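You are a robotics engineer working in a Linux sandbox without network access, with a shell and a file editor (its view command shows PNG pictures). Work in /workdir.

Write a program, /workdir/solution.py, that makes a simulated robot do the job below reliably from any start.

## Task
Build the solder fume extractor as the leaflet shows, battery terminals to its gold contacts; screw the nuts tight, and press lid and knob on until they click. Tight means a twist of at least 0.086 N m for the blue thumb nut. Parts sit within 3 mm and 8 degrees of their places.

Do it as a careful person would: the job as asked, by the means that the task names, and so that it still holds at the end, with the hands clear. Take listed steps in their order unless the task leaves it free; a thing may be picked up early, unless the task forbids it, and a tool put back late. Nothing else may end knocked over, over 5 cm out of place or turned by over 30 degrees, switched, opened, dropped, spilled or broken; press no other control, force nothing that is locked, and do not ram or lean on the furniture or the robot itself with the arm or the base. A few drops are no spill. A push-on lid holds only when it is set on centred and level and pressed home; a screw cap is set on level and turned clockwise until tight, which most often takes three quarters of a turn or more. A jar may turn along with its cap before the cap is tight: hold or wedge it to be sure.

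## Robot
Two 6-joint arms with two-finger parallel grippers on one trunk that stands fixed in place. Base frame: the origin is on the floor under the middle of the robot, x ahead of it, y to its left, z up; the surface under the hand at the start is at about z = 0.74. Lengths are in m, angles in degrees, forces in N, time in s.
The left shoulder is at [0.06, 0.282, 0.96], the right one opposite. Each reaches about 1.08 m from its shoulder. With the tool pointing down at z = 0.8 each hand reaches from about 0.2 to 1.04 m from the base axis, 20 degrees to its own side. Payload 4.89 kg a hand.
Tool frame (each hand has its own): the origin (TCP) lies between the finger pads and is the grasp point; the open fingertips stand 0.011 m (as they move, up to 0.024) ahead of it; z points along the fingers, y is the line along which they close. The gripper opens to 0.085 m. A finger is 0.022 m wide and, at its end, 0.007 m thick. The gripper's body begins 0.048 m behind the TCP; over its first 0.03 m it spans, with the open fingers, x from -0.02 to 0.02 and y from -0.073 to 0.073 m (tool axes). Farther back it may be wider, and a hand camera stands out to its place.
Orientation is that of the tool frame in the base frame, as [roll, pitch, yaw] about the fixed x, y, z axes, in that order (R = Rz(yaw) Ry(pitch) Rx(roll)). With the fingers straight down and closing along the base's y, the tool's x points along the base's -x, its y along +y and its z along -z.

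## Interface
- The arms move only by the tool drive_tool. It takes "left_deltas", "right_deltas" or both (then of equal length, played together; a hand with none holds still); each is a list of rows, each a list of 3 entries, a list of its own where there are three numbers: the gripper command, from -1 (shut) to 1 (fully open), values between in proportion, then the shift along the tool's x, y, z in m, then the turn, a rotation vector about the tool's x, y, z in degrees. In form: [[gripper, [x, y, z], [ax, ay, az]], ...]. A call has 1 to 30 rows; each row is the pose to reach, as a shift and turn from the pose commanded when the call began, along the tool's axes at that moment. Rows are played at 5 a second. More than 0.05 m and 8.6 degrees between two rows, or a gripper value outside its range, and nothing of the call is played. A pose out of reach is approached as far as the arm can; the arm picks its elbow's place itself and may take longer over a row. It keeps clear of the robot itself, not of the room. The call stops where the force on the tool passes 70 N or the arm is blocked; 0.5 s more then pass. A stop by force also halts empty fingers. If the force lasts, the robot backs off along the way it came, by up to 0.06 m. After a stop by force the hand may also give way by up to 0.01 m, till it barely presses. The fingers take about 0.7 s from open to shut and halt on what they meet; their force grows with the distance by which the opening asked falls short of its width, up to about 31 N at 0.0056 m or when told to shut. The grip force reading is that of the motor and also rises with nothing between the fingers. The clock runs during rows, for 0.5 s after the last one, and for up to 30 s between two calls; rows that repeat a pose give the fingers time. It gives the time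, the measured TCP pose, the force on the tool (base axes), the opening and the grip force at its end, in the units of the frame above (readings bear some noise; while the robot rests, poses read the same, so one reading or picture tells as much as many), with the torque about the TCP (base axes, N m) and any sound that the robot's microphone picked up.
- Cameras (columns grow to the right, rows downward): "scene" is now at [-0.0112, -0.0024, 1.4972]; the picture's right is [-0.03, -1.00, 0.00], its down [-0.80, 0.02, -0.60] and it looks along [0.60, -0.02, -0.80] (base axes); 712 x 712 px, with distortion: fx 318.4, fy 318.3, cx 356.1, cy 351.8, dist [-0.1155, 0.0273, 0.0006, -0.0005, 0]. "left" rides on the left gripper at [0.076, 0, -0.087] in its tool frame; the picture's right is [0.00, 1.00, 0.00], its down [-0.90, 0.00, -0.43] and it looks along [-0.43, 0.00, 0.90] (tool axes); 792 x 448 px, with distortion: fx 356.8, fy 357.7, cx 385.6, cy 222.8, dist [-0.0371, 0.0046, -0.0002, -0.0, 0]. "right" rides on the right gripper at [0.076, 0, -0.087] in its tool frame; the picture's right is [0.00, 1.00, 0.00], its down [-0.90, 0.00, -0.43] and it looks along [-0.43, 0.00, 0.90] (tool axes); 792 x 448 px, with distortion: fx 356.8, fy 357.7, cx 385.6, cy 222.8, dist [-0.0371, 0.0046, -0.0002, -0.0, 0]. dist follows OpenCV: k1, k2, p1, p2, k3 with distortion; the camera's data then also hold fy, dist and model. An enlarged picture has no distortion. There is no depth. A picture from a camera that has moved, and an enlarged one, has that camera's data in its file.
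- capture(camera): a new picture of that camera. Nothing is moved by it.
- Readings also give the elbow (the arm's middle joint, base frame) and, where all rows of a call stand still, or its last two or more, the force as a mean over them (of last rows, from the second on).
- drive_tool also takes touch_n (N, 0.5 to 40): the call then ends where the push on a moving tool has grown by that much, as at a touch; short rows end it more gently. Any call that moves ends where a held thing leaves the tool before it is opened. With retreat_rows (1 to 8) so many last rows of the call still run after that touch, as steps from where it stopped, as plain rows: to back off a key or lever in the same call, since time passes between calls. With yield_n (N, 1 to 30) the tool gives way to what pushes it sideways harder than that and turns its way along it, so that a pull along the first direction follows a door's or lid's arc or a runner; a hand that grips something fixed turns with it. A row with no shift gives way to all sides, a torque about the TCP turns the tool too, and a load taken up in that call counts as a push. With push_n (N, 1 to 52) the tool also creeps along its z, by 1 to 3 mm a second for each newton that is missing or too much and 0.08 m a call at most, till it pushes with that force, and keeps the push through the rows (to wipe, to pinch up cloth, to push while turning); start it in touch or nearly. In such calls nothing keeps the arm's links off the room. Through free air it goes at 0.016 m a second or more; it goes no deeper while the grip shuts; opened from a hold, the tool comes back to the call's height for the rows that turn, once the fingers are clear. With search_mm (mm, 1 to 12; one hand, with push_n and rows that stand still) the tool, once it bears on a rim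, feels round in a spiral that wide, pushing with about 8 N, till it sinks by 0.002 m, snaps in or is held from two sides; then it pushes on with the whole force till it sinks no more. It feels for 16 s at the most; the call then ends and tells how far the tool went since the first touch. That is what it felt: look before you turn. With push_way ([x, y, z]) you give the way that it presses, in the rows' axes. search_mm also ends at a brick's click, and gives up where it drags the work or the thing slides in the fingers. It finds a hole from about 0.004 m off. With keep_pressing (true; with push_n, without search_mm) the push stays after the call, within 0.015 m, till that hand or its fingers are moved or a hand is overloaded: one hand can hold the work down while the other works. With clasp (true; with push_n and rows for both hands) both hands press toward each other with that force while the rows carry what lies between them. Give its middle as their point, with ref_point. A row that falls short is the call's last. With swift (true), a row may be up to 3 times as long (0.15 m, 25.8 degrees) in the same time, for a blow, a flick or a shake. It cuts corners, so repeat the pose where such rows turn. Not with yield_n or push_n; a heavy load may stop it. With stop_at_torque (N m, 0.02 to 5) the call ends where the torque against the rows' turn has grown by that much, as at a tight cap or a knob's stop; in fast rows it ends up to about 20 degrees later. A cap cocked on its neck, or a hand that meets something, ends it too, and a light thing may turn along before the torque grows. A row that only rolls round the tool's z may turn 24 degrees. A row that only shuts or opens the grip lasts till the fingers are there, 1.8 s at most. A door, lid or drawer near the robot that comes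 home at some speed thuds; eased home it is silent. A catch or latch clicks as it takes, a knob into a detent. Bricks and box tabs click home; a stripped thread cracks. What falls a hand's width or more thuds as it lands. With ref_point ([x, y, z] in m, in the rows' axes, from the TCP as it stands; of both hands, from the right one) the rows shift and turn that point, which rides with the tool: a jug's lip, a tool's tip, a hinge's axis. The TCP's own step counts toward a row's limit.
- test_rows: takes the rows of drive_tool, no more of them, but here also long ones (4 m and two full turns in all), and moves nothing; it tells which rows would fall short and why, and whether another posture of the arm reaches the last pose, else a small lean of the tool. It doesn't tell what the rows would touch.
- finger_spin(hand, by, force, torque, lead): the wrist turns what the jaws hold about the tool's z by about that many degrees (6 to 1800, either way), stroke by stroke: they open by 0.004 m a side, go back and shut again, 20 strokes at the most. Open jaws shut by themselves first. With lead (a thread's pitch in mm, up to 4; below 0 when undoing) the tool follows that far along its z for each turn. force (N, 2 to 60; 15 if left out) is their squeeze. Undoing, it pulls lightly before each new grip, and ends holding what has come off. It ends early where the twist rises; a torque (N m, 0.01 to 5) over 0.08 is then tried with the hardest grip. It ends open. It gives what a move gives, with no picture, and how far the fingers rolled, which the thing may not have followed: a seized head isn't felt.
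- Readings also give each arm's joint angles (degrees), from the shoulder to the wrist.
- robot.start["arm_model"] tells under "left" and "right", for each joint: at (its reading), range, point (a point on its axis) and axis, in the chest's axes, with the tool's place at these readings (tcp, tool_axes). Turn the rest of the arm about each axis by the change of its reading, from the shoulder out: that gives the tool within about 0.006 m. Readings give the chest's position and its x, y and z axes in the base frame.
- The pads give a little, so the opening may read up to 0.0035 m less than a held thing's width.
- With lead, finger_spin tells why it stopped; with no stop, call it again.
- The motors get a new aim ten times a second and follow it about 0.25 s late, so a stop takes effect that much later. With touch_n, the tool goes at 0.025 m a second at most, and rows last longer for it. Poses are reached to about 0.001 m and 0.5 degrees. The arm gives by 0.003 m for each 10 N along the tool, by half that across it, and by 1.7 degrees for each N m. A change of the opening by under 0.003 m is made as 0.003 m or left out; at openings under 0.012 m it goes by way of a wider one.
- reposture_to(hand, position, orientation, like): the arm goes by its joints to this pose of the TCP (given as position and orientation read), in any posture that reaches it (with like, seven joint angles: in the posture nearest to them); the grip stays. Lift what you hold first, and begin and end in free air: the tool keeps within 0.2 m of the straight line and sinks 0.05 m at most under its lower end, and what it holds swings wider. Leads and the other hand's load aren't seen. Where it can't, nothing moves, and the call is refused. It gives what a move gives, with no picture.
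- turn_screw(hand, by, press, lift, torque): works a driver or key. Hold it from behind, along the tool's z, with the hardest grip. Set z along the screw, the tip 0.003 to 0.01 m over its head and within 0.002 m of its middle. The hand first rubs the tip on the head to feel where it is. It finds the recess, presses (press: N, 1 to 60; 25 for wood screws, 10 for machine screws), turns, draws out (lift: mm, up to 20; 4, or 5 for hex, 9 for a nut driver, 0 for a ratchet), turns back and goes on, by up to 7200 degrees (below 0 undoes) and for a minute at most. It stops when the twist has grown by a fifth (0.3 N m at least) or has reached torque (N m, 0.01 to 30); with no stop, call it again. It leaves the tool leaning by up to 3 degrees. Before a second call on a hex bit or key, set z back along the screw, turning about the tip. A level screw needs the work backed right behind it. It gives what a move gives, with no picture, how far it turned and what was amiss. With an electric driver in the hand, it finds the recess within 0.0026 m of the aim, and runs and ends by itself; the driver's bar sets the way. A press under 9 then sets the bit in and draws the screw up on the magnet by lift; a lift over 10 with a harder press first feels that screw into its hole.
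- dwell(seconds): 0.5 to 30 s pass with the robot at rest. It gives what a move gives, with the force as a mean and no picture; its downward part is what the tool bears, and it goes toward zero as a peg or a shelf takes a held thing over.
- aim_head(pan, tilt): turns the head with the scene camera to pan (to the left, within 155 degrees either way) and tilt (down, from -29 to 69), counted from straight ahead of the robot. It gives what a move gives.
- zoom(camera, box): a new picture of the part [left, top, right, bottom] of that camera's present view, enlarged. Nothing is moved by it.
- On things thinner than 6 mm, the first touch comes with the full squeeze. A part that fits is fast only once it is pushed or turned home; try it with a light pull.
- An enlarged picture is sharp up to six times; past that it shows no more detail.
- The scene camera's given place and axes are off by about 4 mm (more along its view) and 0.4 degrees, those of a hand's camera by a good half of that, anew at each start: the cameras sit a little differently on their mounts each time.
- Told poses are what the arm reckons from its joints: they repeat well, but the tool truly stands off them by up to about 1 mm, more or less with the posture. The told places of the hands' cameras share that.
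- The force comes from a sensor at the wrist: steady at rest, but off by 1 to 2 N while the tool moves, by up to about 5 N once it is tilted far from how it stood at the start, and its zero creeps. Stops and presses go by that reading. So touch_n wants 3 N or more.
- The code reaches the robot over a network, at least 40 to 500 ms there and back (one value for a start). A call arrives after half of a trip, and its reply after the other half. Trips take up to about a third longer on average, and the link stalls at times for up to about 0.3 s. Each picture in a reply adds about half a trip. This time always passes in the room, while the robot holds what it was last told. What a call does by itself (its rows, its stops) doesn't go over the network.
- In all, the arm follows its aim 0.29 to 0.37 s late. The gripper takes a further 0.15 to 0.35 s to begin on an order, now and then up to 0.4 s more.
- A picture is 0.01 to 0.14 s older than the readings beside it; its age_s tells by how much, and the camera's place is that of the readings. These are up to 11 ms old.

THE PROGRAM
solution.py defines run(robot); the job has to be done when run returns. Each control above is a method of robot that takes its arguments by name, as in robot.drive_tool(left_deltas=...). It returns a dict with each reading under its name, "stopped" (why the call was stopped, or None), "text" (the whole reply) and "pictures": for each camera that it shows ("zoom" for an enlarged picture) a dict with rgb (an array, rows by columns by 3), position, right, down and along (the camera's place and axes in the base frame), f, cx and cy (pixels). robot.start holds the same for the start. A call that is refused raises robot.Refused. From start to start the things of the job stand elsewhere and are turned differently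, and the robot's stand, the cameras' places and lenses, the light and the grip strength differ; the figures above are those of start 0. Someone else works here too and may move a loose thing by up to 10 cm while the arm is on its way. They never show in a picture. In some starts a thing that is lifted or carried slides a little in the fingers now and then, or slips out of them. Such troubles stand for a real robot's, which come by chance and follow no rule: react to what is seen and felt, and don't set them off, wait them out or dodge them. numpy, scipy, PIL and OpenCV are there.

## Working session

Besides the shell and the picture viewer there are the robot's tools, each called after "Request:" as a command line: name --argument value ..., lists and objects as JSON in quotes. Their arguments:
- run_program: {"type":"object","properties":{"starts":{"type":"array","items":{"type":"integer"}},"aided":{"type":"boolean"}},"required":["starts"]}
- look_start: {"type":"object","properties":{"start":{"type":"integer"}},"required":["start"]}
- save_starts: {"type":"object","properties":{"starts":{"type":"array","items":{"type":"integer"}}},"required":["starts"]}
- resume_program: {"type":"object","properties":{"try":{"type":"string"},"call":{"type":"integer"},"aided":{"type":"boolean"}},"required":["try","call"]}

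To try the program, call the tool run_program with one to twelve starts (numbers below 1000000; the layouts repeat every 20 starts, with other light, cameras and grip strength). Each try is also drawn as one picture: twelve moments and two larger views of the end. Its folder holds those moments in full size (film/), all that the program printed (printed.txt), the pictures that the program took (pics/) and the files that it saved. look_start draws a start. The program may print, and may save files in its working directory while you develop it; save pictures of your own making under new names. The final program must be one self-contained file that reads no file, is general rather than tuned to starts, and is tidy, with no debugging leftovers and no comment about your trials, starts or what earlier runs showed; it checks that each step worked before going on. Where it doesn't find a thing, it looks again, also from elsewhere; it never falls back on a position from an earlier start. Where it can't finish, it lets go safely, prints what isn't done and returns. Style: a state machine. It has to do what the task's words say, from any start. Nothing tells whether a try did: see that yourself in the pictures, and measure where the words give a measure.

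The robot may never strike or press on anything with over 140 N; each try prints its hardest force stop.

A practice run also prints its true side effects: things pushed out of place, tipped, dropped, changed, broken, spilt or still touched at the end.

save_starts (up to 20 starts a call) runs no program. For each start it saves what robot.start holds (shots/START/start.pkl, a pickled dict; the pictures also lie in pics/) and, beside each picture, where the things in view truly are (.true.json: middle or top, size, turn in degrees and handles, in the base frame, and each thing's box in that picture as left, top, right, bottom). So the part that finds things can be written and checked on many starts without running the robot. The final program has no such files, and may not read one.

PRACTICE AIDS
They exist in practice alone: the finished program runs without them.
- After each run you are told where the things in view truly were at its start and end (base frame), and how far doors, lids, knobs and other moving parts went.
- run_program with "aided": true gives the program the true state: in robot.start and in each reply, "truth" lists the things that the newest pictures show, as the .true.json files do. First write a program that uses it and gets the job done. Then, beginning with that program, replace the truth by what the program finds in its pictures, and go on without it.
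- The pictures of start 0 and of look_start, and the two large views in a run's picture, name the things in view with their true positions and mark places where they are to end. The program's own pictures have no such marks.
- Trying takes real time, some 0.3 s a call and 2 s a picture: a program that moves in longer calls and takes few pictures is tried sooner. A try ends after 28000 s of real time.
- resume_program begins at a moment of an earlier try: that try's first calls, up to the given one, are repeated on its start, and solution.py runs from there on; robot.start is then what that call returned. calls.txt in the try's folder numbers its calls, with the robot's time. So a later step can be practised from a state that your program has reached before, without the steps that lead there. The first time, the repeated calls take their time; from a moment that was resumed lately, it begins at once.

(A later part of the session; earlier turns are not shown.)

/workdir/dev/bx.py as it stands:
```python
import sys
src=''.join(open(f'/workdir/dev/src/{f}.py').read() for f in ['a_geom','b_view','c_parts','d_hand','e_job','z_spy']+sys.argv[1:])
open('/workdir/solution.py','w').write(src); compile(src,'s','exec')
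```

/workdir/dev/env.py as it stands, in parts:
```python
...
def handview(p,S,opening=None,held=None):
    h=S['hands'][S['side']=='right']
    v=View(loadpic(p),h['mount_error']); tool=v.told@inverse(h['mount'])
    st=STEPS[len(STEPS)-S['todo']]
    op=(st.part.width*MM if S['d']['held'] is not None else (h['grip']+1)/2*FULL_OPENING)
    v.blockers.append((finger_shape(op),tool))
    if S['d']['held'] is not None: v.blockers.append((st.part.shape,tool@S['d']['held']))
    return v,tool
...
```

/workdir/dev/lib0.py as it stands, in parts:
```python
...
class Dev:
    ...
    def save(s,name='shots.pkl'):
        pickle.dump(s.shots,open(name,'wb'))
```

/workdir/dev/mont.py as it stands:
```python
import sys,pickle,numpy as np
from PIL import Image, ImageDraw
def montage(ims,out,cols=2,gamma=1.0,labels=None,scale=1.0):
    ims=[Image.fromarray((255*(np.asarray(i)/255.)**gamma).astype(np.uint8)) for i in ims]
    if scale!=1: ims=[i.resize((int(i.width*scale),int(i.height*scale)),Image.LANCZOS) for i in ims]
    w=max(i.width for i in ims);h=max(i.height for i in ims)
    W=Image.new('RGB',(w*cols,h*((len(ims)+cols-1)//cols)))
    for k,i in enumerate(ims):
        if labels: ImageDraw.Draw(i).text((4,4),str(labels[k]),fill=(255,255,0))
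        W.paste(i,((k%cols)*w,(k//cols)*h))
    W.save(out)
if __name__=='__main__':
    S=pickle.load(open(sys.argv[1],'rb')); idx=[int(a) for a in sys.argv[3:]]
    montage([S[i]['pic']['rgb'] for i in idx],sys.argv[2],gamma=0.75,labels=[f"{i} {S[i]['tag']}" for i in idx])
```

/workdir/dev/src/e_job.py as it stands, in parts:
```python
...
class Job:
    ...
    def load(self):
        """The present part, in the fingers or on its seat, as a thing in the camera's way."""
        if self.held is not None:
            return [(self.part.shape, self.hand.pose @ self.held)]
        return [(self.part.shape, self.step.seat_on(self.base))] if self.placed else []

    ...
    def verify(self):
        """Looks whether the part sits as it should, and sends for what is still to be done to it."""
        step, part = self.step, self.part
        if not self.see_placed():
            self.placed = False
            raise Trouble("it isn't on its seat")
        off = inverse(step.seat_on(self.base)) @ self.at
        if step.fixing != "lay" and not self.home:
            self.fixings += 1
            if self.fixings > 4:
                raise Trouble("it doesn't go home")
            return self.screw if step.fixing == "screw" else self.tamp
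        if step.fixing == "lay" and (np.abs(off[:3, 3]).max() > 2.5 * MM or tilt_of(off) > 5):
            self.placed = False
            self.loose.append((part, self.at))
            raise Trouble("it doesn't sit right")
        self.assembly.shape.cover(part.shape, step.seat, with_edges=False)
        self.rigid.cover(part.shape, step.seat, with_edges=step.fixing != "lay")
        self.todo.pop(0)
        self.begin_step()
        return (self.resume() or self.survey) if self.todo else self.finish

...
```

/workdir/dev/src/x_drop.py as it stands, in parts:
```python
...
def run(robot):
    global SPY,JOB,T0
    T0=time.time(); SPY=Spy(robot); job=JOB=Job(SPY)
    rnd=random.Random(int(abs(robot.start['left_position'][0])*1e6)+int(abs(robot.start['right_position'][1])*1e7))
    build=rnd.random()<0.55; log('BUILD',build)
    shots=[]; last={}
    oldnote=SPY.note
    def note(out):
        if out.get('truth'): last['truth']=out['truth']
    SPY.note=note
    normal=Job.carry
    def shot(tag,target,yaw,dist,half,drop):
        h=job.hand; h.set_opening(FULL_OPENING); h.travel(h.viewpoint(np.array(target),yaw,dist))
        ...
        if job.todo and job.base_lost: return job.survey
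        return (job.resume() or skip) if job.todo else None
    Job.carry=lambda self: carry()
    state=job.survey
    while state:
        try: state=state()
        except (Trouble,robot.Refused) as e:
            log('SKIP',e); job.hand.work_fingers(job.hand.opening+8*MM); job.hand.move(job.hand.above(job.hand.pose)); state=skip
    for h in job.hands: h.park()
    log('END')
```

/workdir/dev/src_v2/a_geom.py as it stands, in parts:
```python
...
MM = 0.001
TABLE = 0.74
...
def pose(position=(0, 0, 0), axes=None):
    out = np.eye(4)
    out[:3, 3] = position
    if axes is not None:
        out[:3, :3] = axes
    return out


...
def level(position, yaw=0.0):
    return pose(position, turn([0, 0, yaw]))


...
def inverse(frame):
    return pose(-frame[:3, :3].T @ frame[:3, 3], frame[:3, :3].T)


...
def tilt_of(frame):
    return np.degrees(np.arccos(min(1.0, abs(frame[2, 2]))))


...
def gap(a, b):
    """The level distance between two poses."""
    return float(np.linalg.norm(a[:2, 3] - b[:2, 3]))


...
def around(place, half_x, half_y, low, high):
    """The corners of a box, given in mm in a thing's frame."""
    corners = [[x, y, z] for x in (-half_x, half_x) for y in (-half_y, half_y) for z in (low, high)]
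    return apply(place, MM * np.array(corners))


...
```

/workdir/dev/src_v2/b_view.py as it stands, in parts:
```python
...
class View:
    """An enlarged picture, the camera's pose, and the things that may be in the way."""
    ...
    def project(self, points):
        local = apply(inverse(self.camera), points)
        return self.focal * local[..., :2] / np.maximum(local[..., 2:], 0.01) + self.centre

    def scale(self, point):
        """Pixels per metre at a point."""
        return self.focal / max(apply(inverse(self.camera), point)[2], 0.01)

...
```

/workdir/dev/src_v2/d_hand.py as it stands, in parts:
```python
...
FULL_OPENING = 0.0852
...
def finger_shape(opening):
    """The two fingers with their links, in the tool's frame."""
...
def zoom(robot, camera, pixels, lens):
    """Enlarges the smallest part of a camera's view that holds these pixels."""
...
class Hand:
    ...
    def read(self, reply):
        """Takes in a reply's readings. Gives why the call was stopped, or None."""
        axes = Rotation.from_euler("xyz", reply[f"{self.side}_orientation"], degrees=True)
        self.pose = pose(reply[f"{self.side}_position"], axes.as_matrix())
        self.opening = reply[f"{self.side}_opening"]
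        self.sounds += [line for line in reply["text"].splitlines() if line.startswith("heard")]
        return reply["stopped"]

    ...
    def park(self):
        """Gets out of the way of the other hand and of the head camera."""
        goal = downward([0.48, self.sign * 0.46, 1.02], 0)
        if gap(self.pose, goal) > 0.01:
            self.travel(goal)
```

```bash
cd /workdir/runs; grep -B14 -m1 "sit right" 014_start60/log.txt | cut -c1-200; grep -B6 -A22 "^SCOUT thumb nut call 183" 012_start46/log.txt | cut -c1-220
```

```text
    held [-0.3   0.29 26.86] tilt 0.1
INSERT carbon filter call 36 t 84 real 142
     # 37 86.6 right {'touch_n': 4} [0.5349, -0.0144, 0.7954] [-179.9, 0.0, 142.4] F [-0.2, 0.0, -0.1] 0.046 z 28.6 []
     # 43 93.5 right {'touch_n': 4} [0.5357, -0.0146, 0.7911] [-179.9, 0.0, 142.9] F [-0.8, 0.5, -0.4] 0.046 z 24.3 ['stopped in row 7 (right hand): touch; the ']
     # 44 95.0 right {'push_n': 8} [0.5361, -0.0147, 0.7888] [-180.0, 0.0, 142.9] F [-2.8, 1.6, 9.1] 0.046 z 22.0 []
     # 45 97.4 right {'push_n': 2} [0.5359, -0.015, 0.789] [179.9, -0.1, 142.5] F [-1.0, 2.6, 0.4] 0.046 z 22.2 []
     # 46 98.8 right {'touch_n': 4} [0.5358, -0.0149, 0.7889] [180.0, 0.0, 142.5] F [-0.1, 0.4, 0.2] 0.046 z 22.1 ['stopped in row 2 (right hand): touch; the ']
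RELEASE carbon filter call 46 t 99 real 164
VERIFY carbon filter call 48 t 103 real 169
    locate 49 see_base [569.1 -40.4 739.5] [ -0.    0.  -37.3] 0.92 off [-0.  -0.2 -0.5]
    rigid 49 0.91 [-0.  0. -0.]
    locate 50 see_placed [534.2 -14.9 761.8] [  0.1   0.5 -37.3] 0.72 off [-1.4  0.1  0.2]
    locate 50 see_placed [534.3 -15.  764.4] [ -0.3   2.1 -37.3] 0.80 off [-1.3 -0.  -1.1]
    locate 50 see_placed [533.9 -14.8 767.7] [ -0.4   0.6 -37.3] 0.67 off [-1.7  0.2 -2.8]
  !! Trouble("it doesn't sit right")
     # 178 370.0 left {'touch_n': 4} [0.6137, 0.0737, 0.78] [-180.0, 0.0, -179.8] F [0.6, -0.5, 0.9] 0.032  []
CARRY thumb nut call 180 t 374 real 622
    locate 182 see_base [570.8 -75.2 740.2] [  -0.     0.  -154.1] 0.79 off [ 0.4 -0.4  0.2]
    rigid 182 0.55 [-0.1  0.1 -0. ]
  !! Trouble("the base isn't where it was")
RECOVER thumb nut call 182 t 377 real 627
SCOUT thumb nut call 183 t 379 real 629
     # 190 408.3 left {} [0.3553, -0.1945, 0.9522] [179.8, 0.1, 179.9] F [0.0, 0.2, 0.6] 0.0083 z 175.3 ['heard: thud', 'stopped in row 10 (left hand): the held thing left the tool']
  !! Trouble('the left hand was stopped: stopped in row 10 (left hand): the held thing left the tool; the commanded pose is now the measured one')
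RECOVER thumb nut call 190 t 408 real 682
   TRUTH 191 blue thumb nut [0.354, -0.197, 0.75] -102.0 tilt 0
SURVEY thumb nut call 192 t 412 real 684
   base [571.8 -75.6 740. ] [  -0.    -0.  -154.2] [('battery lid', array([ 555., -335.]), 86), ('battery', array([ 562., -272.]), -93), ('thumb nut', array([625., 125.]), 0), ('speed knob', array([ 554., -398.]), 0), ('
APPROACH thumb nut call 199 t 418 real 718
    search 201 thumb nut [('0.76', '[618.4 124.  744.7] [-0. -0.  0.]')]
MEASURE thumb nut call 201 t 448 real 734
    locate 203 measure [619.1 124.  743.6] [0. 0. 0.] 0.96 off [ 0.7  0.  -1.1]
    locate 203 measure [619.2 124.  743.4] [0. 0. 0.] 0.95 off [-1.   0.   2.7]
    locate 203 measure [618.8 124.  744.2] [0. 0. 0.] 0.96 off [ 2.2  0.  -4.6]
GRASP thumb nut call 203 t 452 real 737
     # 205 456.0 left {'touch_n': 4} [0.6191, 0.1243, 0.7811] [-179.9, 0.1, -180.0] F [0.1, -0.3, 0.7] 0.0317  []
CARRY thumb nut call 207 t 460 real 742
    locate 209 see_base [571.  -75.5 740.1] [  -0.    -0.  -153.5] 0.79 off [-0.8  0.1  0.1]
    rigid 209 0.48 [-0.  -0.2 -0. ]
  !! Trouble("the base isn't where it was")
RECOVER thumb nut call 209 t 463 real 746
SCOUT thumb nut call 210 t 465 real 748
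   base [570.7 -74.8 740. ] [  -0.    -0.  -154.7] [('battery lid', array([ 555., -335.]), 86), ('battery', array([ 562., -272.]), -93), ('speed knob', array([ 554., -398.]), 0), ('thumb nut', array([670.,  70.]), 0), ('
CARRY thumb nut call 220 t 502 real 812
```

```bash
cd /workdir/dev; python3 - <<'E'
p='src/e_job.py'; s=open(p).read()
def rep(a,b):
    global s
    assert s.count(a)==1,(s.count(a),a)
    s=s.replace(a,b)
rep('''(np.abs(off[:3, 3]).max() > 2.5 * MM or tilt_of(off) > 5)''','''(gap(off, pose()) > 3 * MM or off[2, 3] > 4.5 * MM or tilt_of(off) > 6)''')
open(p,'w').write(s)
p='src/x_drop.py'; s=open(p).read()
rep("rnd.random()<0.55","rnd.random()<0.3")
rep('''    for h in job.hands: h.park()
''','''    for h in job.hands: h.park()
    SPY.aim_head(pan=0,tilt=50)
    lens=SPY.capture(camera="scene")["pictures"]["scene"]
    for y in (0.31, 0.07, -0.17, -0.41):
        pic=zoom(SPY,"scene",View(lens).project(around(level([0.58,y,TABLE]),280,200,0,20)),lens)
        shots.append(dict(tag='head',y=y,pic=dict(pic),truth=last['truth'],base=job.base,built=5*build,foot=[p for _,p in job.leaflet]))
    pickle.dump(shots,open('shots.pkl','wb'))
''')
open(p,'w').write(s)
E
python3 bx.py x_drop
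```

```text
(no output)
```

Request:
run_program --starts '[62,63,64,65,66,67,68,69,70,71]' --aided true

```text
start 62: the program ran to its end; ended at 512 s after 239 calls; force stops 0; side effects: none; picture: runs/015_start62/film.png
truly, at the start (base frame, m): extractor base middle [0.666, 0.017, 0.787], turned 153.0 degrees; carbon filter middle [0.755, -0.151, 0.752], turned -90.0 degrees; dust filter middle [0.755, -0.233, 0.751], turned -90.0 degrees; fan duct middle [0.647, 0.289, 0.76], turned -90.0 degrees; extractor fan middle [0.647, 0.195, 0.756], turned -90.0 degrees; finger guard middle [0.751, 0.289, 0.75], turned -90.0 degrees; nine volt battery middle [0.649, -0.141, 0.752], turned -90.0 degrees; battery lid middle [0.649, -0.205, 0.754], turned -90.0 degrees; speed knob middle [0.649, -0.267, 0.752], turned -90.0 degrees; blue thumb nut middle [0.722, 0.223, 0.754], turned -90.0 degrees; blue thumb nut middle [0.772, 0.223, 0.754], turned -90.0 degrees; blue thumb nut middle [0.722, 0.173, 0.754], turned -90.0 degrees; blue thumb nut middle [0.772, 0.173, 0.754], turned -90.0 degrees; fan parts tray middle [0.699, 0.242, 0.746], turned -90.0 degrees; filter parts tray middle [0.697, -0.203, 0.746], turned -90.0 degrees; yellow plug middle [0.527, 0.685, 0.746], turned -90.0 degrees
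truly, at the end (base frame, m): extractor base middle [0.666, 0.017, 0.787], turned 153.0 degrees; carbon filter middle [0.703, -0.003, 0.77], turned -114.0 degrees; dust filter middle [0.74, 0.064, 0.747], turned -150.0 degrees; fan duct middle [0.65, 0.282, 0.76], turned -91.0 degrees; extractor fan middle [0.704, -0.002, 0.786], turned -118.0 degrees; finger guard middle [0.704, -0.002, 0.84], turned -106.0 degrees; battery lid middle [0.64, 0.03, 0.774], turned -28.0 degrees; speed knob middle [0.604, 0.049, 0.775], turned -118.0 degrees; blue thumb nut middle [0.727, 0.278, 0.754], turned 113.0 degrees; blue thumb nut middle [0.814, -0.047, 0.75], turned -106.0 degrees; blue thumb nut middle [0.496, -0.046, 0.749], turned -3.0 degrees; blue thumb nut middle [0.737, 0.118, 0.749], turned -7.0 degrees; orange workshop t-shirt middle [0.709, -0.489, 0.776], its own corners (two of the hem, then the upper outer ends) [[0.713, -0.408, 0.742], [0.732, -0.484, 0.741], [0.611, -0.505, 0.741], [0.782, -0.428, 0.743]], the middle of its top edge [0.657, -0.579, 0.742], 17% lying open; yellow plug middle [0.527, 0.685, 0.746], turned -90.0 degrees; fan parts tray middle [0.699, 0.243, 0.746], turned -90.0 degrees; filter parts tray middle [0.697, -0.203, 0.746], turned -90.0 degrees

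start 63: the program ran to its end; ended at 263 s after 111 calls; force stops 0; side effects: none; picture: runs/015_start63/film.png
truly, at the start (base frame, m): extractor base middle [0.61, 0.011, 0.787], turned -15.0 degrees; carbon filter middle [0.657, -0.2, 0.752], turned -90.0 degrees; dust filter middle [0.657, -0.282, 0.751], turned -90.0 degrees; fan duct middle [0.547, 0.239, 0.76], turned -90.0 degrees; extractor fan middle [0.547, 0.145, 0.756], turned -90.0 degrees; finger guard middle [0.651, 0.239, 0.75], turned -90.0 degrees; nine volt battery middle [0.551, -0.19, 0.752], turned -90.0 degrees; battery lid middle [0.59, -0.246, 0.754], turned 97.0 degrees; speed knob middle [0.551, -0.316, 0.752], turned -90.0 degrees; blue thumb nut middle [0.622, 0.173, 0.754], turned -90.0 degrees; blue thumb nut middle [0.672, 0.173, 0.754], turned -90.0 degrees; blue thumb nut middle [0.622, 0.123, 0.754], turned -90.0 degrees; blue thumb nut middle [0.672, 0.123, 0.754], turned -90.0 degrees; filter parts tray middle [0.599, -0.252, 0.746], turned -90.0 degrees; fume extractor leaflet middle [0.876, -0.036, 0.873], turned -88.0 degrees; fan parts tray middle [0.599, 0.192, 0.746], turned -90.0 degrees
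truly, at the end (base frame, m): extractor base middle [0.617, 0.01, 0.787], turned -16.0 degrees; carbon filter middle [0.577, 0.022, 0.77], turned -122.0 degrees; dust filter middle [0.657, -0.282, 0.751], turned -90.0 degrees; fan duct middle [0.547, 0.239, 0.76], turned -90.0 degrees; extractor fan middle [0.547, 0.145, 0.756], turned -90.0 degrees; finger guard middle [0.651, 0.239, 0.75], turned -90.0 degrees; nine volt battery middle [0.58, -0.199, 0.752], turned -88.0 degrees; battery lid middle [0.552, -0.099, 0.75], turned 120.0 degrees; speed knob middle [0.551, -0.316, 0.752], turned -90.0 degrees; blue thumb nut middle [0.622, 0.173, 0.754], turned -90.0 degrees; blue thumb nut middle [0.672, 0.173, 0.754], turned -90.0 degrees; blue thumb nut middle [0.622, 0.123, 0.754], turned -90.0 degrees; blue thumb nut middle [0.672, 0.123, 0.754], turned -90.0 degrees; orange workshop t-shirt middle [0.609, -0.539, 0.776], its own corners (two of the hem, then the upper outer ends) [[0.613, -0.458, 0.742], [0.632, -0.534, 0.741], [0.511, -0.555, 0.741], [0.682, -0.478, 0.743]], the middle of its top edge [0.557, -0.629, 0.742], 17% lying open; yellow plug middle [0.427, 0.635, 0.746], turned -90.0 degrees; filter parts tray middle [0.599, -0.252, 0.746], turned -90.0 degrees

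start 64: the program ran to its end; ended at 441 s after 228 calls; force stops 0; side effects: none; picture: runs/015_start64/film.png
truly, at the start (base frame, m): extractor base middle [0.627, -0.042, 0.787], turned 6.0 degrees; carbon filter middle [0.662, -0.241, 0.752], turned -92.0 degrees; dust filter middle [0.66, -0.323, 0.751], turned -92.0 degrees; fan duct middle [0.559, 0.247, 0.76], turned -94.0 degrees; extractor fan middle [0.552, 0.154, 0.756], turned -94.0 degrees; finger guard middle [0.663, 0.239, 0.75], turned -94.0 degrees; nine volt battery middle [0.557, -0.227, 0.752], turned -92.0 degrees; battery lid middle [0.573, -0.298, 0.754], turned 130.0 degrees; speed knob middle [0.552, -0.353, 0.752], turned -92.0 degrees; blue thumb nut middle [0.629, 0.176, 0.754], turned -94.0 degrees; blue thumb nut middle [0.678, 0.172, 0.754], turned -94.0 degrees; blue thumb nut middle [0.625, 0.126, 0.754], turned -94.0 degrees; blue thumb nut middle [0.675, 0.122, 0.754], turned -94.0 degrees; filter parts tray middle [0.603, -0.291, 0.746], turned -92.0 degrees; fan parts tray middle [0.607, 0.196, 0.746], turned -94.0 degrees; fume extractor leaflet middle [0.866, 0.011, 0.873], turned -91.0 degrees
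truly, at the end (base frame, m): extractor base middle [0.627, -0.042, 0.787], turned 6.0 degrees; carbon filter middle [0.585, -0.046, 0.77], turned -93.0 degrees; dust filter middle [0.694, -0.254, 0.756], turned -45.0 degrees; fan duct middle [0.627, -0.083, 0.786], turned -67.0 degrees; extractor fan middle [0.564, 0.141, 0.756], turned -79.0 degrees; finger guard middle [0.539, 0.017, 0.752], turned -87.0 degrees; nine volt battery middle [0.691, -0.107, 0.753], turned -66.0 degrees; battery lid middle [0.584, -0.203, 0.76], turned -77.0 degrees; speed knob middle [0.553, -0.352, 0.752], turned -92.0 degrees; blue thumb nut middle [0.577, 0.041, 0.749], turned -171.0 degrees; blue thumb nut middle [0.694, 0.146, 0.753], turned 101.0 degrees; blue thumb nut middle [0.574, 0.065, 0.75], turned 104.0 degrees; blue thumb nut middle [0.653, 0.125, 0.753], turned -87.0 degrees; orange workshop t-shirt middle [0.609, -0.539, 0.776], its own corners (two of the hem, then the upper outer ends) [[0.613, -0.458, 0.742], [0.632, -0.534, 0.741], [0.511, -0.555, 0.741], [0.682, -0.478, 0.743]], the middle of its top edge [0.557, -0.629, 0.742], 17% lying open; yellow plug middle [0.427, 0.635, 0.746], turned -90.0 degrees; filter parts tray middle [0.603, -0.291, 0.746], turned -92.0 degrees

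start 65: the program ran to its end; ended at 392 s after 227 calls; force stops 0; side effects: none; picture: runs/015_start65/film.png
truly, at the start (base frame, m): extractor base middle [0.555, -0.053, 0.787], turned -22.0 degrees; carbon filter middle [0.657, -0.2, 0.752], turned -90.0 degrees; dust filter middle [0.657, -0.282, 0.751], turned -90.0 degrees; fan duct middle [0.547, 0.239, 0.76], turned -90.0 degrees; extractor fan middle [0.547, 0.145, 0.756], turned -90.0 degrees; finger guard middle [0.651, 0.239, 0.75], turned -90.0 degrees; nine volt battery middle [0.551, -0.19, 0.752], turned -90.0 degrees; battery lid middle [0.588, -0.26, 0.754], turned -112.0 degrees; speed knob middle [0.551, -0.316, 0.752], turned -90.0 degrees; blue thumb nut middle [0.622, 0.173, 0.754], turned -90.0 degrees; blue thumb nut middle [0.672, 0.173, 0.754], turned -90.0 degrees; blue thumb nut middle [0.622, 0.123, 0.754], turned -90.0 degrees; blue thumb nut middle [0.672, 0.123, 0.754], turned -90.0 degrees; fan parts tray middle [0.599, 0.192, 0.746], turned -90.0 degrees; filter parts tray middle [0.599, -0.252, 0.746], turned -90.0 degrees; fume extractor leaflet middle [0.863, -0.064, 0.873], turned -86.0 degrees
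truly, at the end (base frame, m): extractor base middle [0.555, -0.053, 0.787], turned -22.0 degrees; carbon filter middle [0.516, -0.037, 0.77], turned -114.0 degrees; dust filter middle [0.516, -0.037, 0.782], turned -113.0 degrees; fan duct middle [0.527, 0.119, 0.771], turned -90.0 degrees; extractor fan middle [0.54, 0.187, 0.756], turned -78.0 degrees; finger guard middle [0.513, -0.041, 0.84], turned -112.0 degrees; nine volt battery middle [0.54, -0.255, 0.752], turned -161.0 degrees; battery lid middle [0.598, -0.264, 0.754], turned -107.0 degrees; speed knob middle [0.549, -0.317, 0.752], turned -76.0 degrees; blue thumb nut middle [0.592, 0.207, 0.754], turned 176.0 degrees; blue thumb nut middle [0.69, 0.212, 0.753], turned 85.0 degrees; blue thumb nut middle [0.525, 0.002, 0.772], turned -105.0 degrees; blue thumb nut middle [0.672, 0.123, 0.754], turned -91.0 degrees; orange workshop t-shirt middle [0.609, -0.539, 0.776], its own corners (two of the hem, then the upper outer ends) [[0.613, -0.458, 0.742], [0.632, -0.534, 0.741], [0.511, -0.555, 0.741], [0.682, -0.478, 0.743]], the middle of its top edge [0.557, -0.629, 0.742], 17% lying open; yellow plug middle [0.427, 0.635, 0.746], turned -90.0 degrees; filter parts tray middle [0.599, -0.252, 0.746], turned -90.0 degrees

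start 66: the program ran to its end; ended at 437 s after 229 calls; force stops 0; side effects: none; picture: runs/015_start66/film.png
truly, at the start (base frame, m): extractor base middle [0.569, -0.074, 0.787], turned -154.0 degrees; carbon filter middle [0.664, -0.286, 0.752], turned -94.0 degrees; dust filter middle [0.659, -0.367, 0.751], turned -94.0 degrees; fan duct middle [0.549, 0.198, 0.76], turned -96.0 degrees; extractor fan middle [0.54, 0.104, 0.756], turned -96.0 degrees; finger guard middle [0.653, 0.187, 0.75], turned -96.0 degrees; nine volt battery middle [0.559, -0.269, 0.752], turned -94.0 degrees; battery lid middle [0.555, -0.333, 0.754], turned -94.0 degrees; speed knob middle [0.551, -0.395, 0.752], turned -94.0 degrees; blue thumb nut middle [0.617, 0.124, 0.754], turned -96.0 degrees; blue thumb nut middle [0.667, 0.119, 0.754], turned -96.0 degrees; blue thumb nut middle [0.612, 0.075, 0.754], turned -96.0 degrees; blue thumb nut middle [0.662, 0.07, 0.754], turned -96.0 degrees; filter parts tray middle [0.603, -0.334, 0.746], turned -94.0 degrees; fan parts tray middle [0.596, 0.146, 0.746], turned -96.0 degrees; fume extractor leaflet middle [0.854, -0.006, 0.873], turned -87.0 degrees
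truly, at the end (base frame, m): extractor base middle [0.569, -0.074, 0.787], turned -154.0 degrees; carbon filter middle [0.615, -0.301, 0.752], turned -91.0 degrees; dust filter middle [0.671, -0.296, 0.751], turned 118.0 degrees; fan duct middle [0.549, 0.201, 0.76], turned -97.0 degrees; extractor fan middle [0.721, 0.034, 0.759], turned 16.0 degrees; finger guard middle [0.607, -0.06, 0.84], turned -63.0 degrees; nine volt battery middle [0.556, -0.176, 0.748], turned -129.0 degrees; battery lid middle [0.481, -0.242, 0.75], turned -3.0 degrees; speed knob middle [0.552, -0.39, 0.752], turned -95.0 degrees; blue thumb nut middle [0.6, -0.06, 0.857], turned -80.0 degrees; blue thumb nut middle [0.619, 0.065, 0.753], turned -7.0 degrees; blue thumb nut middle [0.546, 0.106, 0.753], turned 40.0 degrees; blue thumb nut middle [0.661, -0.108, 0.75], turned -53.0 degrees; orange workshop t-shirt middle [0.609, -0.588, 0.776], its own corners (two of the hem, then the upper outer ends) [[0.614, -0.508, 0.742], [0.632, -0.584, 0.741], [0.511, -0.605, 0.741], [0.682, -0.528, 0.743]], the middle of its top edge [0.557, -0.679, 0.742], 17% lying open; yellow plug middle [0.426, 0.585, 0.746], turned -90.0 degrees; filter parts tray middle [0.603, -0.334, 0.746], turned -94.0 degrees

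start 67: the program ran to its end; ended at 381 s after 210 calls; force stops 0; side effects: none; picture: runs/015_start67/film.png
truly, at the start (base frame, m): extractor base middle [0.62, -0.151, 0.787], turned 26.0 degrees; carbon filter middle [0.707, -0.344, 0.752], turned -98.0 degrees; dust filter middle [0.695, -0.425, 0.751], turned -98.0 degrees; fan duct middle [0.599, 0.136, 0.76], turned -89.0 degrees; extractor fan middle [0.601, 0.042, 0.756], turned -89.0 degrees; finger guard middle [0.703, 0.139, 0.75], turned -89.0 degrees; nine volt battery middle [0.642, -0.317, 0.752], turned -8.0 degrees; battery lid middle [0.595, -0.382, 0.754], turned -98.0 degrees; speed knob middle [0.586, -0.443, 0.752], turned -98.0 degrees; blue thumb nut middle [0.675, 0.072, 0.754], turned -89.0 degrees; blue thumb nut middle [0.725, 0.073, 0.754], turned -89.0 degrees; blue thumb nut middle [0.676, 0.022, 0.754], turned -89.0 degrees; blue thumb nut middle [0.726, 0.023, 0.754], turned -89.0 degrees; fan parts tray middle [0.652, 0.09, 0.746], turned -89.0 degrees; filter parts tray middle [0.642, -0.387, 0.746], turned -98.0 degrees; fume extractor leaflet middle [0.895, -0.166, 0.873], turned -96.0 degrees
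truly, at the end (base frame, m): extractor base middle [0.62, -0.151, 0.787], turned 26.0 degrees; carbon filter middle [0.644, -0.26, 0.748], turned -93.0 degrees; dust filter middle [0.583, -0.17, 0.769], turned -78.0 degrees; fan duct middle [0.647, -0.043, 0.763], turned -38.0 degrees; extractor fan middle [0.586, 0.032, 0.756], turned -87.0 degrees; finger guard middle [0.645, 0.034, 0.762], turned -80.0 degrees; nine volt battery middle [0.688, -0.201, 0.748], turned -111.0 degrees; battery lid middle [0.648, -0.138, 0.774], turned -154.0 degrees; speed knob middle [0.63, -0.228, 0.75], turned 14.0 degrees; blue thumb nut middle [0.547, -0.098, 0.749], turned -162.0 degrees; blue thumb nut middle [0.725, 0.073, 0.754], turned -89.0 degrees; blue thumb nut middle [0.677, 0.022, 0.754], turned -86.0 degrees; blue thumb nut middle [0.726, 0.023, 0.754], turned -89.0 degrees; yellow plug middle [0.476, 0.535, 0.746], turned -90.0 degrees; filter parts tray middle [0.642, -0.387, 0.746], turned -98.0 degrees; orange workshop t-shirt middle [0.659, -0.638, 0.776], its own corners (two of the hem, then the upper outer ends) [[0.664, -0.558, 0.742], [0.682, -0.634, 0.741], [0.561, -0.655, 0.741], [0.732, -0.578, 0.743]], the middle of its top edge [0.607, -0.729, 0.742], 17% lying open

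start 68: the program ran to its end; ended at 511 s after 276 calls; force stops 0; side effects: none; picture: runs/015_start68/film.png
truly, at the start (base frame, m): extractor base middle [0.638, -0.022, 0.787], turned -87.0 degrees; carbon filter middle [0.661, -0.217, 0.752], turned -89.0 degrees; dust filter middle [0.662, -0.299, 0.751], turned -89.0 degrees; fan duct middle [0.547, 0.239, 0.76], turned -90.0 degrees; extractor fan middle [0.547, 0.145, 0.756], turned -90.0 degrees; finger guard middle [0.651, 0.239, 0.75], turned -90.0 degrees; nine volt battery middle [0.554, -0.208, 0.752], turned -89.0 degrees; battery lid middle [0.555, -0.272, 0.754], turned -89.0 degrees; speed knob middle [0.556, -0.334, 0.752], turned -89.0 degrees; blue thumb nut middle [0.622, 0.173, 0.754], turned -90.0 degrees; blue thumb nut middle [0.672, 0.173, 0.754], turned -90.0 degrees; blue thumb nut middle [0.622, 0.123, 0.754], turned -90.0 degrees; blue thumb nut middle [0.672, 0.123, 0.754], turned -90.0 degrees; fan parts tray middle [0.599, 0.192, 0.746], turned -90.0 degrees; filter parts tray middle [0.603, -0.27, 0.746], turned -89.0 degrees; yellow plug middle [0.427, 0.635, 0.746], turned -90.0 degrees
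truly, at the end (base frame, m): extractor base middle [0.638, -0.022, 0.787], turned -87.0 degrees; fan duct middle [0.635, 0.019, 0.778], turned -87.0 degrees; extractor fan middle [0.635, 0.02, 0.806], turned -87.0 degrees; finger guard middle [0.635, 0.02, 0.825], turned -88.0 degrees; nine volt battery middle [0.653, -0.154, 0.748], turned 92.0 degrees; battery lid middle [0.639, -0.052, 0.774], turned -86.0 degrees; speed knob middle [0.613, -0.322, 0.752], turned -89.0 degrees; blue thumb nut middle [0.654, 0.039, 0.835], turned -86.0 degrees; blue thumb nut middle [0.544, 0.064, 0.749], turned -120.0 degrees; blue thumb nut middle [0.609, 0.043, 0.836], turned -86.0 degrees; blue thumb nut middle [0.622, 0.276, 0.753], turned 78.0 degrees; orange workshop t-shirt middle [0.609, -0.539, 0.776], its own corners (two of the hem, then the upper outer ends) [[0.613, -0.458, 0.742], [0.632, -0.534, 0.741], [0.511, -0.555, 0.741], [0.682, -0.478, 0.743]], the middle of its top edge [0.557, -0.629, 0.742], 17% lying open; yellow plug middle [0.427, 0.635, 0.746], turned -90.0 degrees; filter parts tray middle [0.603, -0.27, 0.746], turned -89.0 degrees; fan parts tray middle [0.599, 0.192, 0.746], turned -90.0 degrees

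start 69: the program ran to its end; ended at 418 s after 248 calls; force stops 0; side effects: none; picture: runs/015_start69/film.png
truly, at the start (base frame, m): extractor base middle [0.66, -0.02, 0.787], turned -99.0 degrees; carbon filter middle [0.707, -0.2, 0.752], turned -90.0 degrees; dust filter middle [0.707, -0.282, 0.751], turned -90.0 degrees; fan duct middle [0.597, 0.239, 0.76], turned -90.0 degrees; extractor fan middle [0.597, 0.145, 0.756], turned -90.0 degrees; finger guard middle [0.701, 0.239, 0.75], turned -90.0 degrees; nine volt battery middle [0.615, -0.178, 0.752], turned 95.0 degrees; battery lid middle [0.601, -0.254, 0.754], turned -90.0 degrees; speed knob middle [0.601, -0.316, 0.752], turned -90.0 degrees; blue thumb nut middle [0.672, 0.173, 0.754], turned -90.0 degrees; blue thumb nut middle [0.722, 0.173, 0.754], turned -90.0 degrees; blue thumb nut middle [0.672, 0.123, 0.754], turned -90.0 degrees; blue thumb nut middle [0.722, 0.123, 0.754], turned -90.0 degrees; filter parts tray middle [0.649, -0.252, 0.746], turned -90.0 degrees; fume extractor leaflet middle [0.883, -0.038, 0.873], turned -88.0 degrees; fan parts tray middle [0.649, 0.192, 0.746], turned -90.0 degrees
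truly, at the end (base frame, m): extractor base middle [0.66, -0.02, 0.787], turned -99.0 degrees; carbon filter middle [0.702, -0.211, 0.752], turned -107.0 degrees; dust filter middle [0.67, -0.13, 0.758], turned 79.0 degrees; fan duct middle [0.616, 0.004, 0.778], turned 146.0 degrees; extractor fan middle [0.672, 0.023, 0.796], turned -90.0 degrees; finger guard middle [0.675, 0.044, 0.796], turned 62.0 degrees; nine volt battery middle [0.656, -0.046, 0.779], turned -11.0 degrees; battery lid middle [0.618, -0.196, 0.754], turned -44.0 degrees; speed knob middle [0.607, -0.167, 0.752], turned -72.0 degrees; blue thumb nut middle [0.666, 0.138, 0.753], turned -7.0 degrees; blue thumb nut middle [0.702, 0.132, 0.754], turned 66.0 degrees; blue thumb nut middle [0.757, -0.055, 0.749], turned -105.0 degrees; blue thumb nut middle [0.716, 0.117, 0.754], turned -80.0 degrees; orange workshop t-shirt middle [0.659, -0.538, 0.776], its own corners (two of the hem, then the upper outer ends) [[0.664, -0.458, 0.742], [0.682, -0.534, 0.741], [0.561, -0.555, 0.741], [0.732, -0.478, 0.743]], the middle of its top edge [0.607, -0.629, 0.742], 17% lying open; yellow plug middle [0.476, 0.635, 0.746], turned -90.0 degrees; filter parts tray middle [0.649, -0.252, 0.746], turned -90.0 degrees

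start 70: the program ran to its end; ended at 390 s after 226 calls; force stops 0; side effects: none; picture: runs/015_start70/film.png
truly, at the start (base frame, m): extractor base middle [0.648, -0.034, 0.787], turned -165.0 degrees; carbon filter middle [0.712, -0.214, 0.752], turned -94.0 degrees; dust filter middle [0.706, -0.296, 0.751], turned -94.0 degrees; fan duct middle [0.597, 0.239, 0.76], turned -90.0 degrees; extractor fan middle [0.597, 0.145, 0.756], turned -90.0 degrees; finger guard middle [0.701, 0.239, 0.75], turned -90.0 degrees; nine volt battery middle [0.607, -0.196, 0.752], turned -94.0 degrees; battery lid middle [0.602, -0.26, 0.754], turned -94.0 degrees; speed knob middle [0.597, -0.322, 0.752], turned -94.0 degrees; blue thumb nut middle [0.672, 0.173, 0.754], turned -90.0 degrees; blue thumb nut middle [0.722, 0.173, 0.754], turned -90.0 degrees; blue thumb nut middle [0.672, 0.123, 0.754], turned -90.0 degrees; blue thumb nut middle [0.722, 0.123, 0.754], turned -90.0 degrees; filter parts tray middle [0.65, -0.262, 0.746], turned -94.0 degrees; fan parts tray middle [0.649, 0.192, 0.746], turned -90.0 degrees; orange workshop t-shirt middle [0.659, -0.539, 0.776], its own corners (two of the hem, then the upper outer ends) [[0.663, -0.458, 0.742], [0.682, -0.534, 0.741], [0.561, -0.555, 0.741], [0.732, -0.478, 0.743]], the middle of its top edge [0.607, -0.629, 0.742], 17% lying open
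truly, at the end (base frame, m): extractor base middle [0.648, -0.034, 0.787], turned -165.0 degrees; carbon filter middle [0.712, -0.214, 0.752], turned -96.0 degrees; dust filter middle [0.688, -0.023, 0.769], turned -51.0 degrees; fan duct middle [0.61, 0.187, 0.771], turned -90.0 degrees; extractor fan middle [0.598, 0.124, 0.756], turned -90.0 degrees; finger guard middle [0.689, -0.024, 0.783], turned -75.0 degrees; nine volt battery middle [0.605, -0.177, 0.752], turned -88.0 degrees; battery lid middle [0.692, -0.319, 0.754], turned -86.0 degrees; speed knob middle [0.574, -0.074, 0.772], turned 146.0 degrees; blue thumb nut middle [0.652, 0.25, 0.753], turned -177.0 degrees; blue thumb nut middle [0.696, 0.037, 0.75], turned 83.0 degrees; blue thumb nut middle [0.618, 0.034, 0.749], turned -178.0 degrees; blue thumb nut middle [0.727, 0.071, 0.75], turned 70.0 degrees; orange workshop t-shirt middle [0.659, -0.539, 0.776], its own corners (two of the hem, then the upper outer ends) [[0.663, -0.458, 0.742], [0.682, -0.534, 0.741], [0.561, -0.555, 0.741], [0.732, -0.478, 0.743]], the middle of its top edge [0.607, -0.629, 0.742], 17% lying open; yellow plug middle [0.477, 0.635, 0.746], turned -90.0 degrees; filter parts tray middle [0.65, -0.261, 0.746], turned -94.0 degrees

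start 71: the program ran to its end; ended at 353 s after 185 calls; force stops 0; side effects: none; picture: runs/015_start71/film.png
truly, at the start (base frame, m): extractor base middle [0.663, -0.059, 0.787], turned -175.0 degrees; carbon filter middle [0.707, -0.25, 0.752], turned -90.0 degrees; dust filter middle [0.707, -0.332, 0.751], turned -90.0 degrees; fan duct middle [0.597, 0.189, 0.76], turned -90.0 degrees; extractor fan middle [0.597, 0.095, 0.756], turned -90.0 degrees; finger guard middle [0.701, 0.189, 0.75], turned -90.0 degrees; nine volt battery middle [0.642, -0.252, 0.752], turned -98.0 degrees; battery lid middle [0.601, -0.304, 0.754], turned -90.0 degrees; speed knob middle [0.601, -0.366, 0.752], turned -90.0 degrees; blue thumb nut middle [0.672, 0.123, 0.754], turned -90.0 degrees; blue thumb nut middle [0.722, 0.123, 0.754], turned -90.0 degrees; blue thumb nut middle [0.672, 0.073, 0.754], turned -90.0 degrees; blue thumb nut middle [0.722, 0.073, 0.754], turned -90.0 degrees; filter parts tray middle [0.649, -0.302, 0.746], turned -90.0 degrees; fan parts tray middle [0.649, 0.142, 0.746], turned -90.0 degrees; orange workshop t-shirt middle [0.659, -0.588, 0.776], its own corners (two of the hem, then the upper outer ends) [[0.664, -0.508, 0.742], [0.682, -0.584, 0.741], [0.561, -0.605, 0.741], [0.732, -0.528, 0.743]], the middle of its top edge [0.607, -0.679, 0.742], 17% lying open
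truly, at the end (base frame, m): extractor base middle [0.663, -0.059, 0.787], turned -175.0 degrees; carbon filter middle [0.72, -0.277, 0.752], turned -92.0 degrees; dust filter middle [0.707, -0.332, 0.751], turned -90.0 degrees; fan duct middle [0.67, 0.013, 0.767], turned -85.0 degrees; extractor fan middle [0.784, -0.035, 0.78], turned -159.0 degrees; finger guard middle [0.704, 0.105, 0.764], turned -90.0 degrees; nine volt battery middle [0.637, -0.062, 0.775], turned -171.0 degrees; battery lid middle [0.628, -0.14, 0.758], turned -49.0 degrees; speed knob middle [0.593, -0.065, 0.775], turned -87.0 degrees; blue thumb nut middle [0.672, 0.127, 0.754], turned -89.0 degrees; blue thumb nut middle [0.722, 0.127, 0.754], turned -89.0 degrees; blue thumb nut middle [0.672, 0.076, 0.754], turned -90.0 degrees; blue thumb nut middle [0.722, 0.076, 0.754], turned -90.0 degrees; yellow plug middle [0.476, 0.585, 0.746], turned -90.0 degrees; orange workshop t-shirt middle [0.659, -0.588, 0.776], its own corners (two of the hem, then the upper outer ends) [[0.664, -0.508, 0.742], [0.682, -0.584, 0.741], [0.561, -0.605, 0.741], [0.732, -0.528, 0.743]], the middle of its top edge [0.607, -0.679, 0.742], 17% lying open; filter parts tray middle [0.649, -0.302, 0.746], turned -90.0 degrees
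```

```bash
cd /workdir/runs; grep -h "DROP\|SKIP\|BUILD" 015_start*/log.txt | sed -E 's/ size \[[^]]*\]//; s/yaw [-0-9.]+ //; s/\[0\.[0-9]+, 0\.[0-9]+\] inbase.*//; s/thumb //; s/DROP //; s/ +/ /g' | cut -c1-90
```

```text
BUILD False
carbon filter from [706. -4. 875.] to [0.701, 0.0, 0.773] tilt 7 
dust filter from [706. -4. 875.] to [0.74, 0.064, 0.747] tilt 0 
fan duct from [653. 261. 876.] to [0.65, 0.282, 0.76] tilt 0 
fan from [705. -3. 882.] to [0.704, -0.002, 0.786] tilt 0 
finger guard from [705. -3. 884.] to [0.704, -0.002, 0.84] tilt 0 
nut from [722. 225. 848.] to [0.727, 0.277, 0.754] tilt 180 
nut from [686. 40. 875.] to [0.496, -0.046, 0.749] tilt 90 
nut from [722. -7. 875.] to [0.814, -0.047, 0.75] tilt 180 
nut from [733. 103. 874.] to [0.737, 0.118, 0.749] tilt 90 
battery from [641. 30. 797.] to [0.64, 0.03, 0.77] tilt 0 
battery lid from [641. 30. 817.] to [0.64, 0.03, 0.774] tilt 0 
speed knob from [605. 48. 784.] to [0.604, 0.049, 0.775] tilt 0 
BUILD True
SKIP the base isn't where it was
SKIP it isn't in sight
SKIP a close look doesn't show it
battery lid from [628. -80. 881.] to [0.552, -0.099, 0.75] tilt 180 
SKIP it isn't where it was
BUILD False
carbon filter from [585. -47. 882.] to [0.585, -0.046, 0.77] tilt 0 
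dust filter from [ 600. -102. 883.] to [0.602, -0.1, 0.762] tilt 61 
fan duct from [589. -48. 875.] to [0.627, -0.079, 0.786] tilt 22 
fan from [556. 124. 882.] to [0.564, 0.141, 0.756] tilt 0 
finger guard from [596. -20. 883.] to [0.539, 0.017, 0.752] tilt 164 
nut from [583. -18. 875.] to [0.574, 0.065, 0.75] tilt 180 
nut from [611. -21. 842.] to [0.577, 0.041, 0.749] tilt 90 
nut from [674. 121. 848.] to [0.653, 0.125, 0.753] tilt 90 
nut from [679. 171. 823.] to [0.694, 0.146, 0.753] tilt 90 
battery from [644. -69. 878.] to [0.691, -0.107, 0.753] tilt 90 
battery lid from [ 599. -220. 881.] to [0.584, -0.203, 0.76] tilt 166 
SKIP the fingers didn't close on it
BUILD False
carbon filter from [512. -40. 858.] to [0.516, -0.037, 0.77] tilt 0 
dust filter from [512. -40. 875.] to [0.516, -0.037, 0.782] tilt 0 
fan duct from [533. 128. 877.] to [0.525, 0.11, 0.78] tilt 46 
SKIP a finger met something on the way down
finger guard from [514. -38. 875.] to [0.513, -0.041, 0.84] tilt 0 
nut from [534. 14. 874.] to [0.525, 0.002, 0.772] tilt 0 
nut from [620. 174. 824.] to [0.592, 0.207, 0.754] tilt 180 
nut from [672. 123. 823.] to [0.672, 0.123, 0.754] tilt 0 
nut from [672. 174. 874.] to [0.69, 0.212, 0.753] tilt 90 
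battery from [574. -93. 879.] to [0.54, -0.255, 0.752] tilt 0 
SKIP a finger met something on the way down
speed knob from [ 551. -316. 880.] to [0.549, -0.317, 0.752] tilt 0 
BUILD False
SKIP a close look doesn't show it
dust filter from [ 639. -254. 883.] to [0.671, -0.296, 0.751] tilt 0 
fan duct from [549. 200. 825.] to [0.55, 0.199, 0.76] tilt 0 
fan from [596. -30. 882.] to [0.72, 0.032, 0.759] tilt 169 
finger guard from [608. -57. 875.] to [0.607, -0.06, 0.84] tilt 0 
nut from [619. -23. 875.] to [0.546, 0.104, 0.753] tilt 90 
nut from [599. -63. 875.] to [0.6, -0.06, 0.857] tilt 0 
nut from [641. -68. 875.] to [0.661, -0.108, 0.75] tilt 180 
nut from [641. 76. 874.] to [0.619, 0.065, 0.753] tilt 90 
battery from [ 549. -157. 879.] to [0.556, -0.176, 0.748] tilt 0 
battery lid from [ 544. -116. 881.] to [0.481, -0.242, 0.75] tilt 180 
speed knob from [ 551. -395. 828.] to [0.552, -0.39, 0.752] tilt 0 
BUILD False
carbon filter from [ 646. -257. 882.] to [0.645, -0.258, 0.748] tilt 0 
dust filter from [ 583. -170. 786.] to [0.583, -0.17, 0.769] tilt 0 
fan duct from [ 586. -115. 877.] to [0.647, -0.043, 0.763] tilt 170 
fan from [599. 16. 881.] to [0.6, 0.031, 0.756] tilt 0 
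finger guard from [663. 35. 883.] to [0.654, 0.041, 0.764] tilt 28 
SKIP a finger met something on the way down
SKIP a finger met something on the way down
SKIP a finger met something on the way down
nut from [637. -97. 875.] to [0.635, -0.102, 0.772] tilt 0 
battery from [ 645. -228. 879.] to [0.688, -0.201, 0.748] tilt 180 
battery lid from [ 648. -139. 875.] to [0.648, -0.138, 0.774] tilt 0 
speed knob from [ 659. -201. 880.] to [0.63, -0.228, 0.75] tilt 92 
BUILD True
nut from [609. 44. 859.] to [0.609, 0.043, 0.836] tilt 0 
nut from [655. 22. 875.] to [0.654, 0.039, 0.835] tilt 7 
nut from [663. 72. 875.] to [0.622, 0.276, 0.753] tilt 90 
nut from [611. -6. 875.] to [0.544, 0.064, 0.749] tilt 90 
battery from [639. -52. 875.] to [0.653, -0.154, 0.748] tilt 180 
battery lid from [639. -52. 856.] to [0.639, -0.052, 0.774] tilt 0 
SKIP the fingers didn't close on it
BUILD False
carbon filter from [ 702. -171. 883.] to [0.702, -0.211, 0.752] tilt 0 
dust filter from [676. -62. 882.] to [0.67, -0.13, 0.758] tilt 147 
fan duct from [664. 19. 877.] to [0.622, 0.01, 0.779] tilt 10 
fan from [664. 19. 842.] to [0.665, 0.019, 0.846] tilt 0 
finger guard from [664. 19. 875.] to [0.664, 0.018, 0.865] tilt 0 
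nut from [672. 173. 873.] to [0.67, 0.154, 0.754] tilt 0 
nut from [684. -10. 875.] to [0.757, -0.055, 0.749] tilt 90 
nut from [721. 172. 824.] to [0.703, 0.133, 0.754] tilt 180 
nut from [722. 122. 875.] to [0.716, 0.117, 0.754] tilt 5 
battery from [653. -52. 875.] to [0.656, -0.046, 0.779] tilt 90 
battery lid from [ 616. -199. 882.] to [0.617, -0.194, 0.754] tilt 0 
speed knob from [647. -92. 875.] to [0.607, -0.167, 0.752] tilt 180 
BUILD False
carbon filter from [ 713. -214. 827.] to [0.712, -0.214, 0.752] tilt 0 
dust filter from [690. -26. 883.] to [0.688, -0.023, 0.769] tilt 0 
fan duct from [614. 185. 876.] to [0.608, 0.199, 0.773] tilt 30 
SKIP a finger met something on the way down
finger guard from [686. -24. 858.] to [0.689, -0.024, 0.783] tilt 0 
nut from [704. 6. 858.] to [0.618, 0.034, 0.749] tilt 90 
nut from [670. 58. 874.] to [0.652, 0.251, 0.753] tilt 90 
nut from [721. 121. 873.] to [0.727, 0.071, 0.75] tilt 180 
nut from [693. 95. 874.] to [0.696, 0.037, 0.75] tilt 180 
battery from [ 608. -179. 879.] to [0.605, -0.177, 0.752] tilt 0 
battery lid from [ 612. -115. 881.] to [0.692, -0.319, 0.754] tilt 0 
speed knob from [ 582. -107. 880.] to [0.574, -0.074, 0.772] tilt 92 
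BUILD False
SKIP a close look doesn't show it
SKIP a finger met something on the way down
fan duct from [670. 26. 877.] to [0.667, 0.017, 0.773] tilt 30 
fan from [706. -55. 882.] to [0.784, -0.035, 0.78] tilt 90 
finger guard from [702. 108. 883.] to [0.703, 0.102, 0.764] tilt 28 
SKIP a finger met something on the way down
SKIP a finger met something on the way down
SKIP a finger met something on the way down
SKIP a finger met something on the way down
battery from [634. -61. 875.] to [0.637, -0.062, 0.775] tilt 90 
battery lid from [ 618. -182. 881.] to [0.628, -0.14, 0.758] tilt 90 
speed knob from [594. -64. 784.] to [0.593, -0.065, 0.775] tilt 0 
```

```bash
cd /workdir/dev; cat > drops.py <<'E'
exec(open('/workdir/dev/env.py').read())
SHOTS=[]
for f in sorted(glob.glob('/workdir/runs/01[45]_start*/shots.pkl')):
    for s in pickle.load(open(f,'rb')):
        s['run']=f.split('/')[-2][-2:]; SHOTS.append(s)
def sview(s):
    v=View(s['pic'],s.get('mount_error'))
    if 'mount' in s: v.blockers.append((finger_shape(FULL_OPENING),v.told@inverse(s['mount'])))
    return v
CLOSE=[s for s in SHOTS if s['tag']=='close']
def crop(s,half=0.045,size=260,img=None):
    v=sview(s); c=v.project(np.array(s['t']['centre'])); r=half*v.scale(np.array(s['t']['centre']))
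    img=(255*(v.rgb/255.)**0.75).astype(np.uint8) if img is None else img
    M=np.array([[size/2/r,0,size/2-c[0]*size/2/r],[0,size/2/r,size/2-c[1]*size/2/r]])
    out=cv2.warpAffine(img,M,(size,size),flags=cv2.INTER_AREA)
    cv2.putText(out,'%s/%d t%d'%(s['run'],s['n'],s['t']['tilt']),(3,14),0,0.45,(255,255,0),1,cv2.LINE_AA)
    return out
def sheet(imgs,cols,path):
    imgs=list(imgs); imgs+=[imgs[0]*0]*(-len(imgs)%cols)
    Image.fromarray(np.vstack([np.hstack(imgs[i:i+cols]) for i in range(0,len(imgs),cols)])).save(path)
E
python3 - <<'E'
exec(open('/workdir/dev/drops.py').read())
print(len(CLOSE), CLOSE[0]['pic']['rgb'].shape)
big=[s for s in CLOSE if s['t']['tilt']>40 and s['step'] in (0,1,2,3,4,9,10)]
print(len(big))
sheet([crop(s,0.048,250) for s in sorted(big,key=lambda s:s['step'])],6,'/workdir/dev/v/a.png')
E
```

```text
204 (447, 792, 3)
38
```

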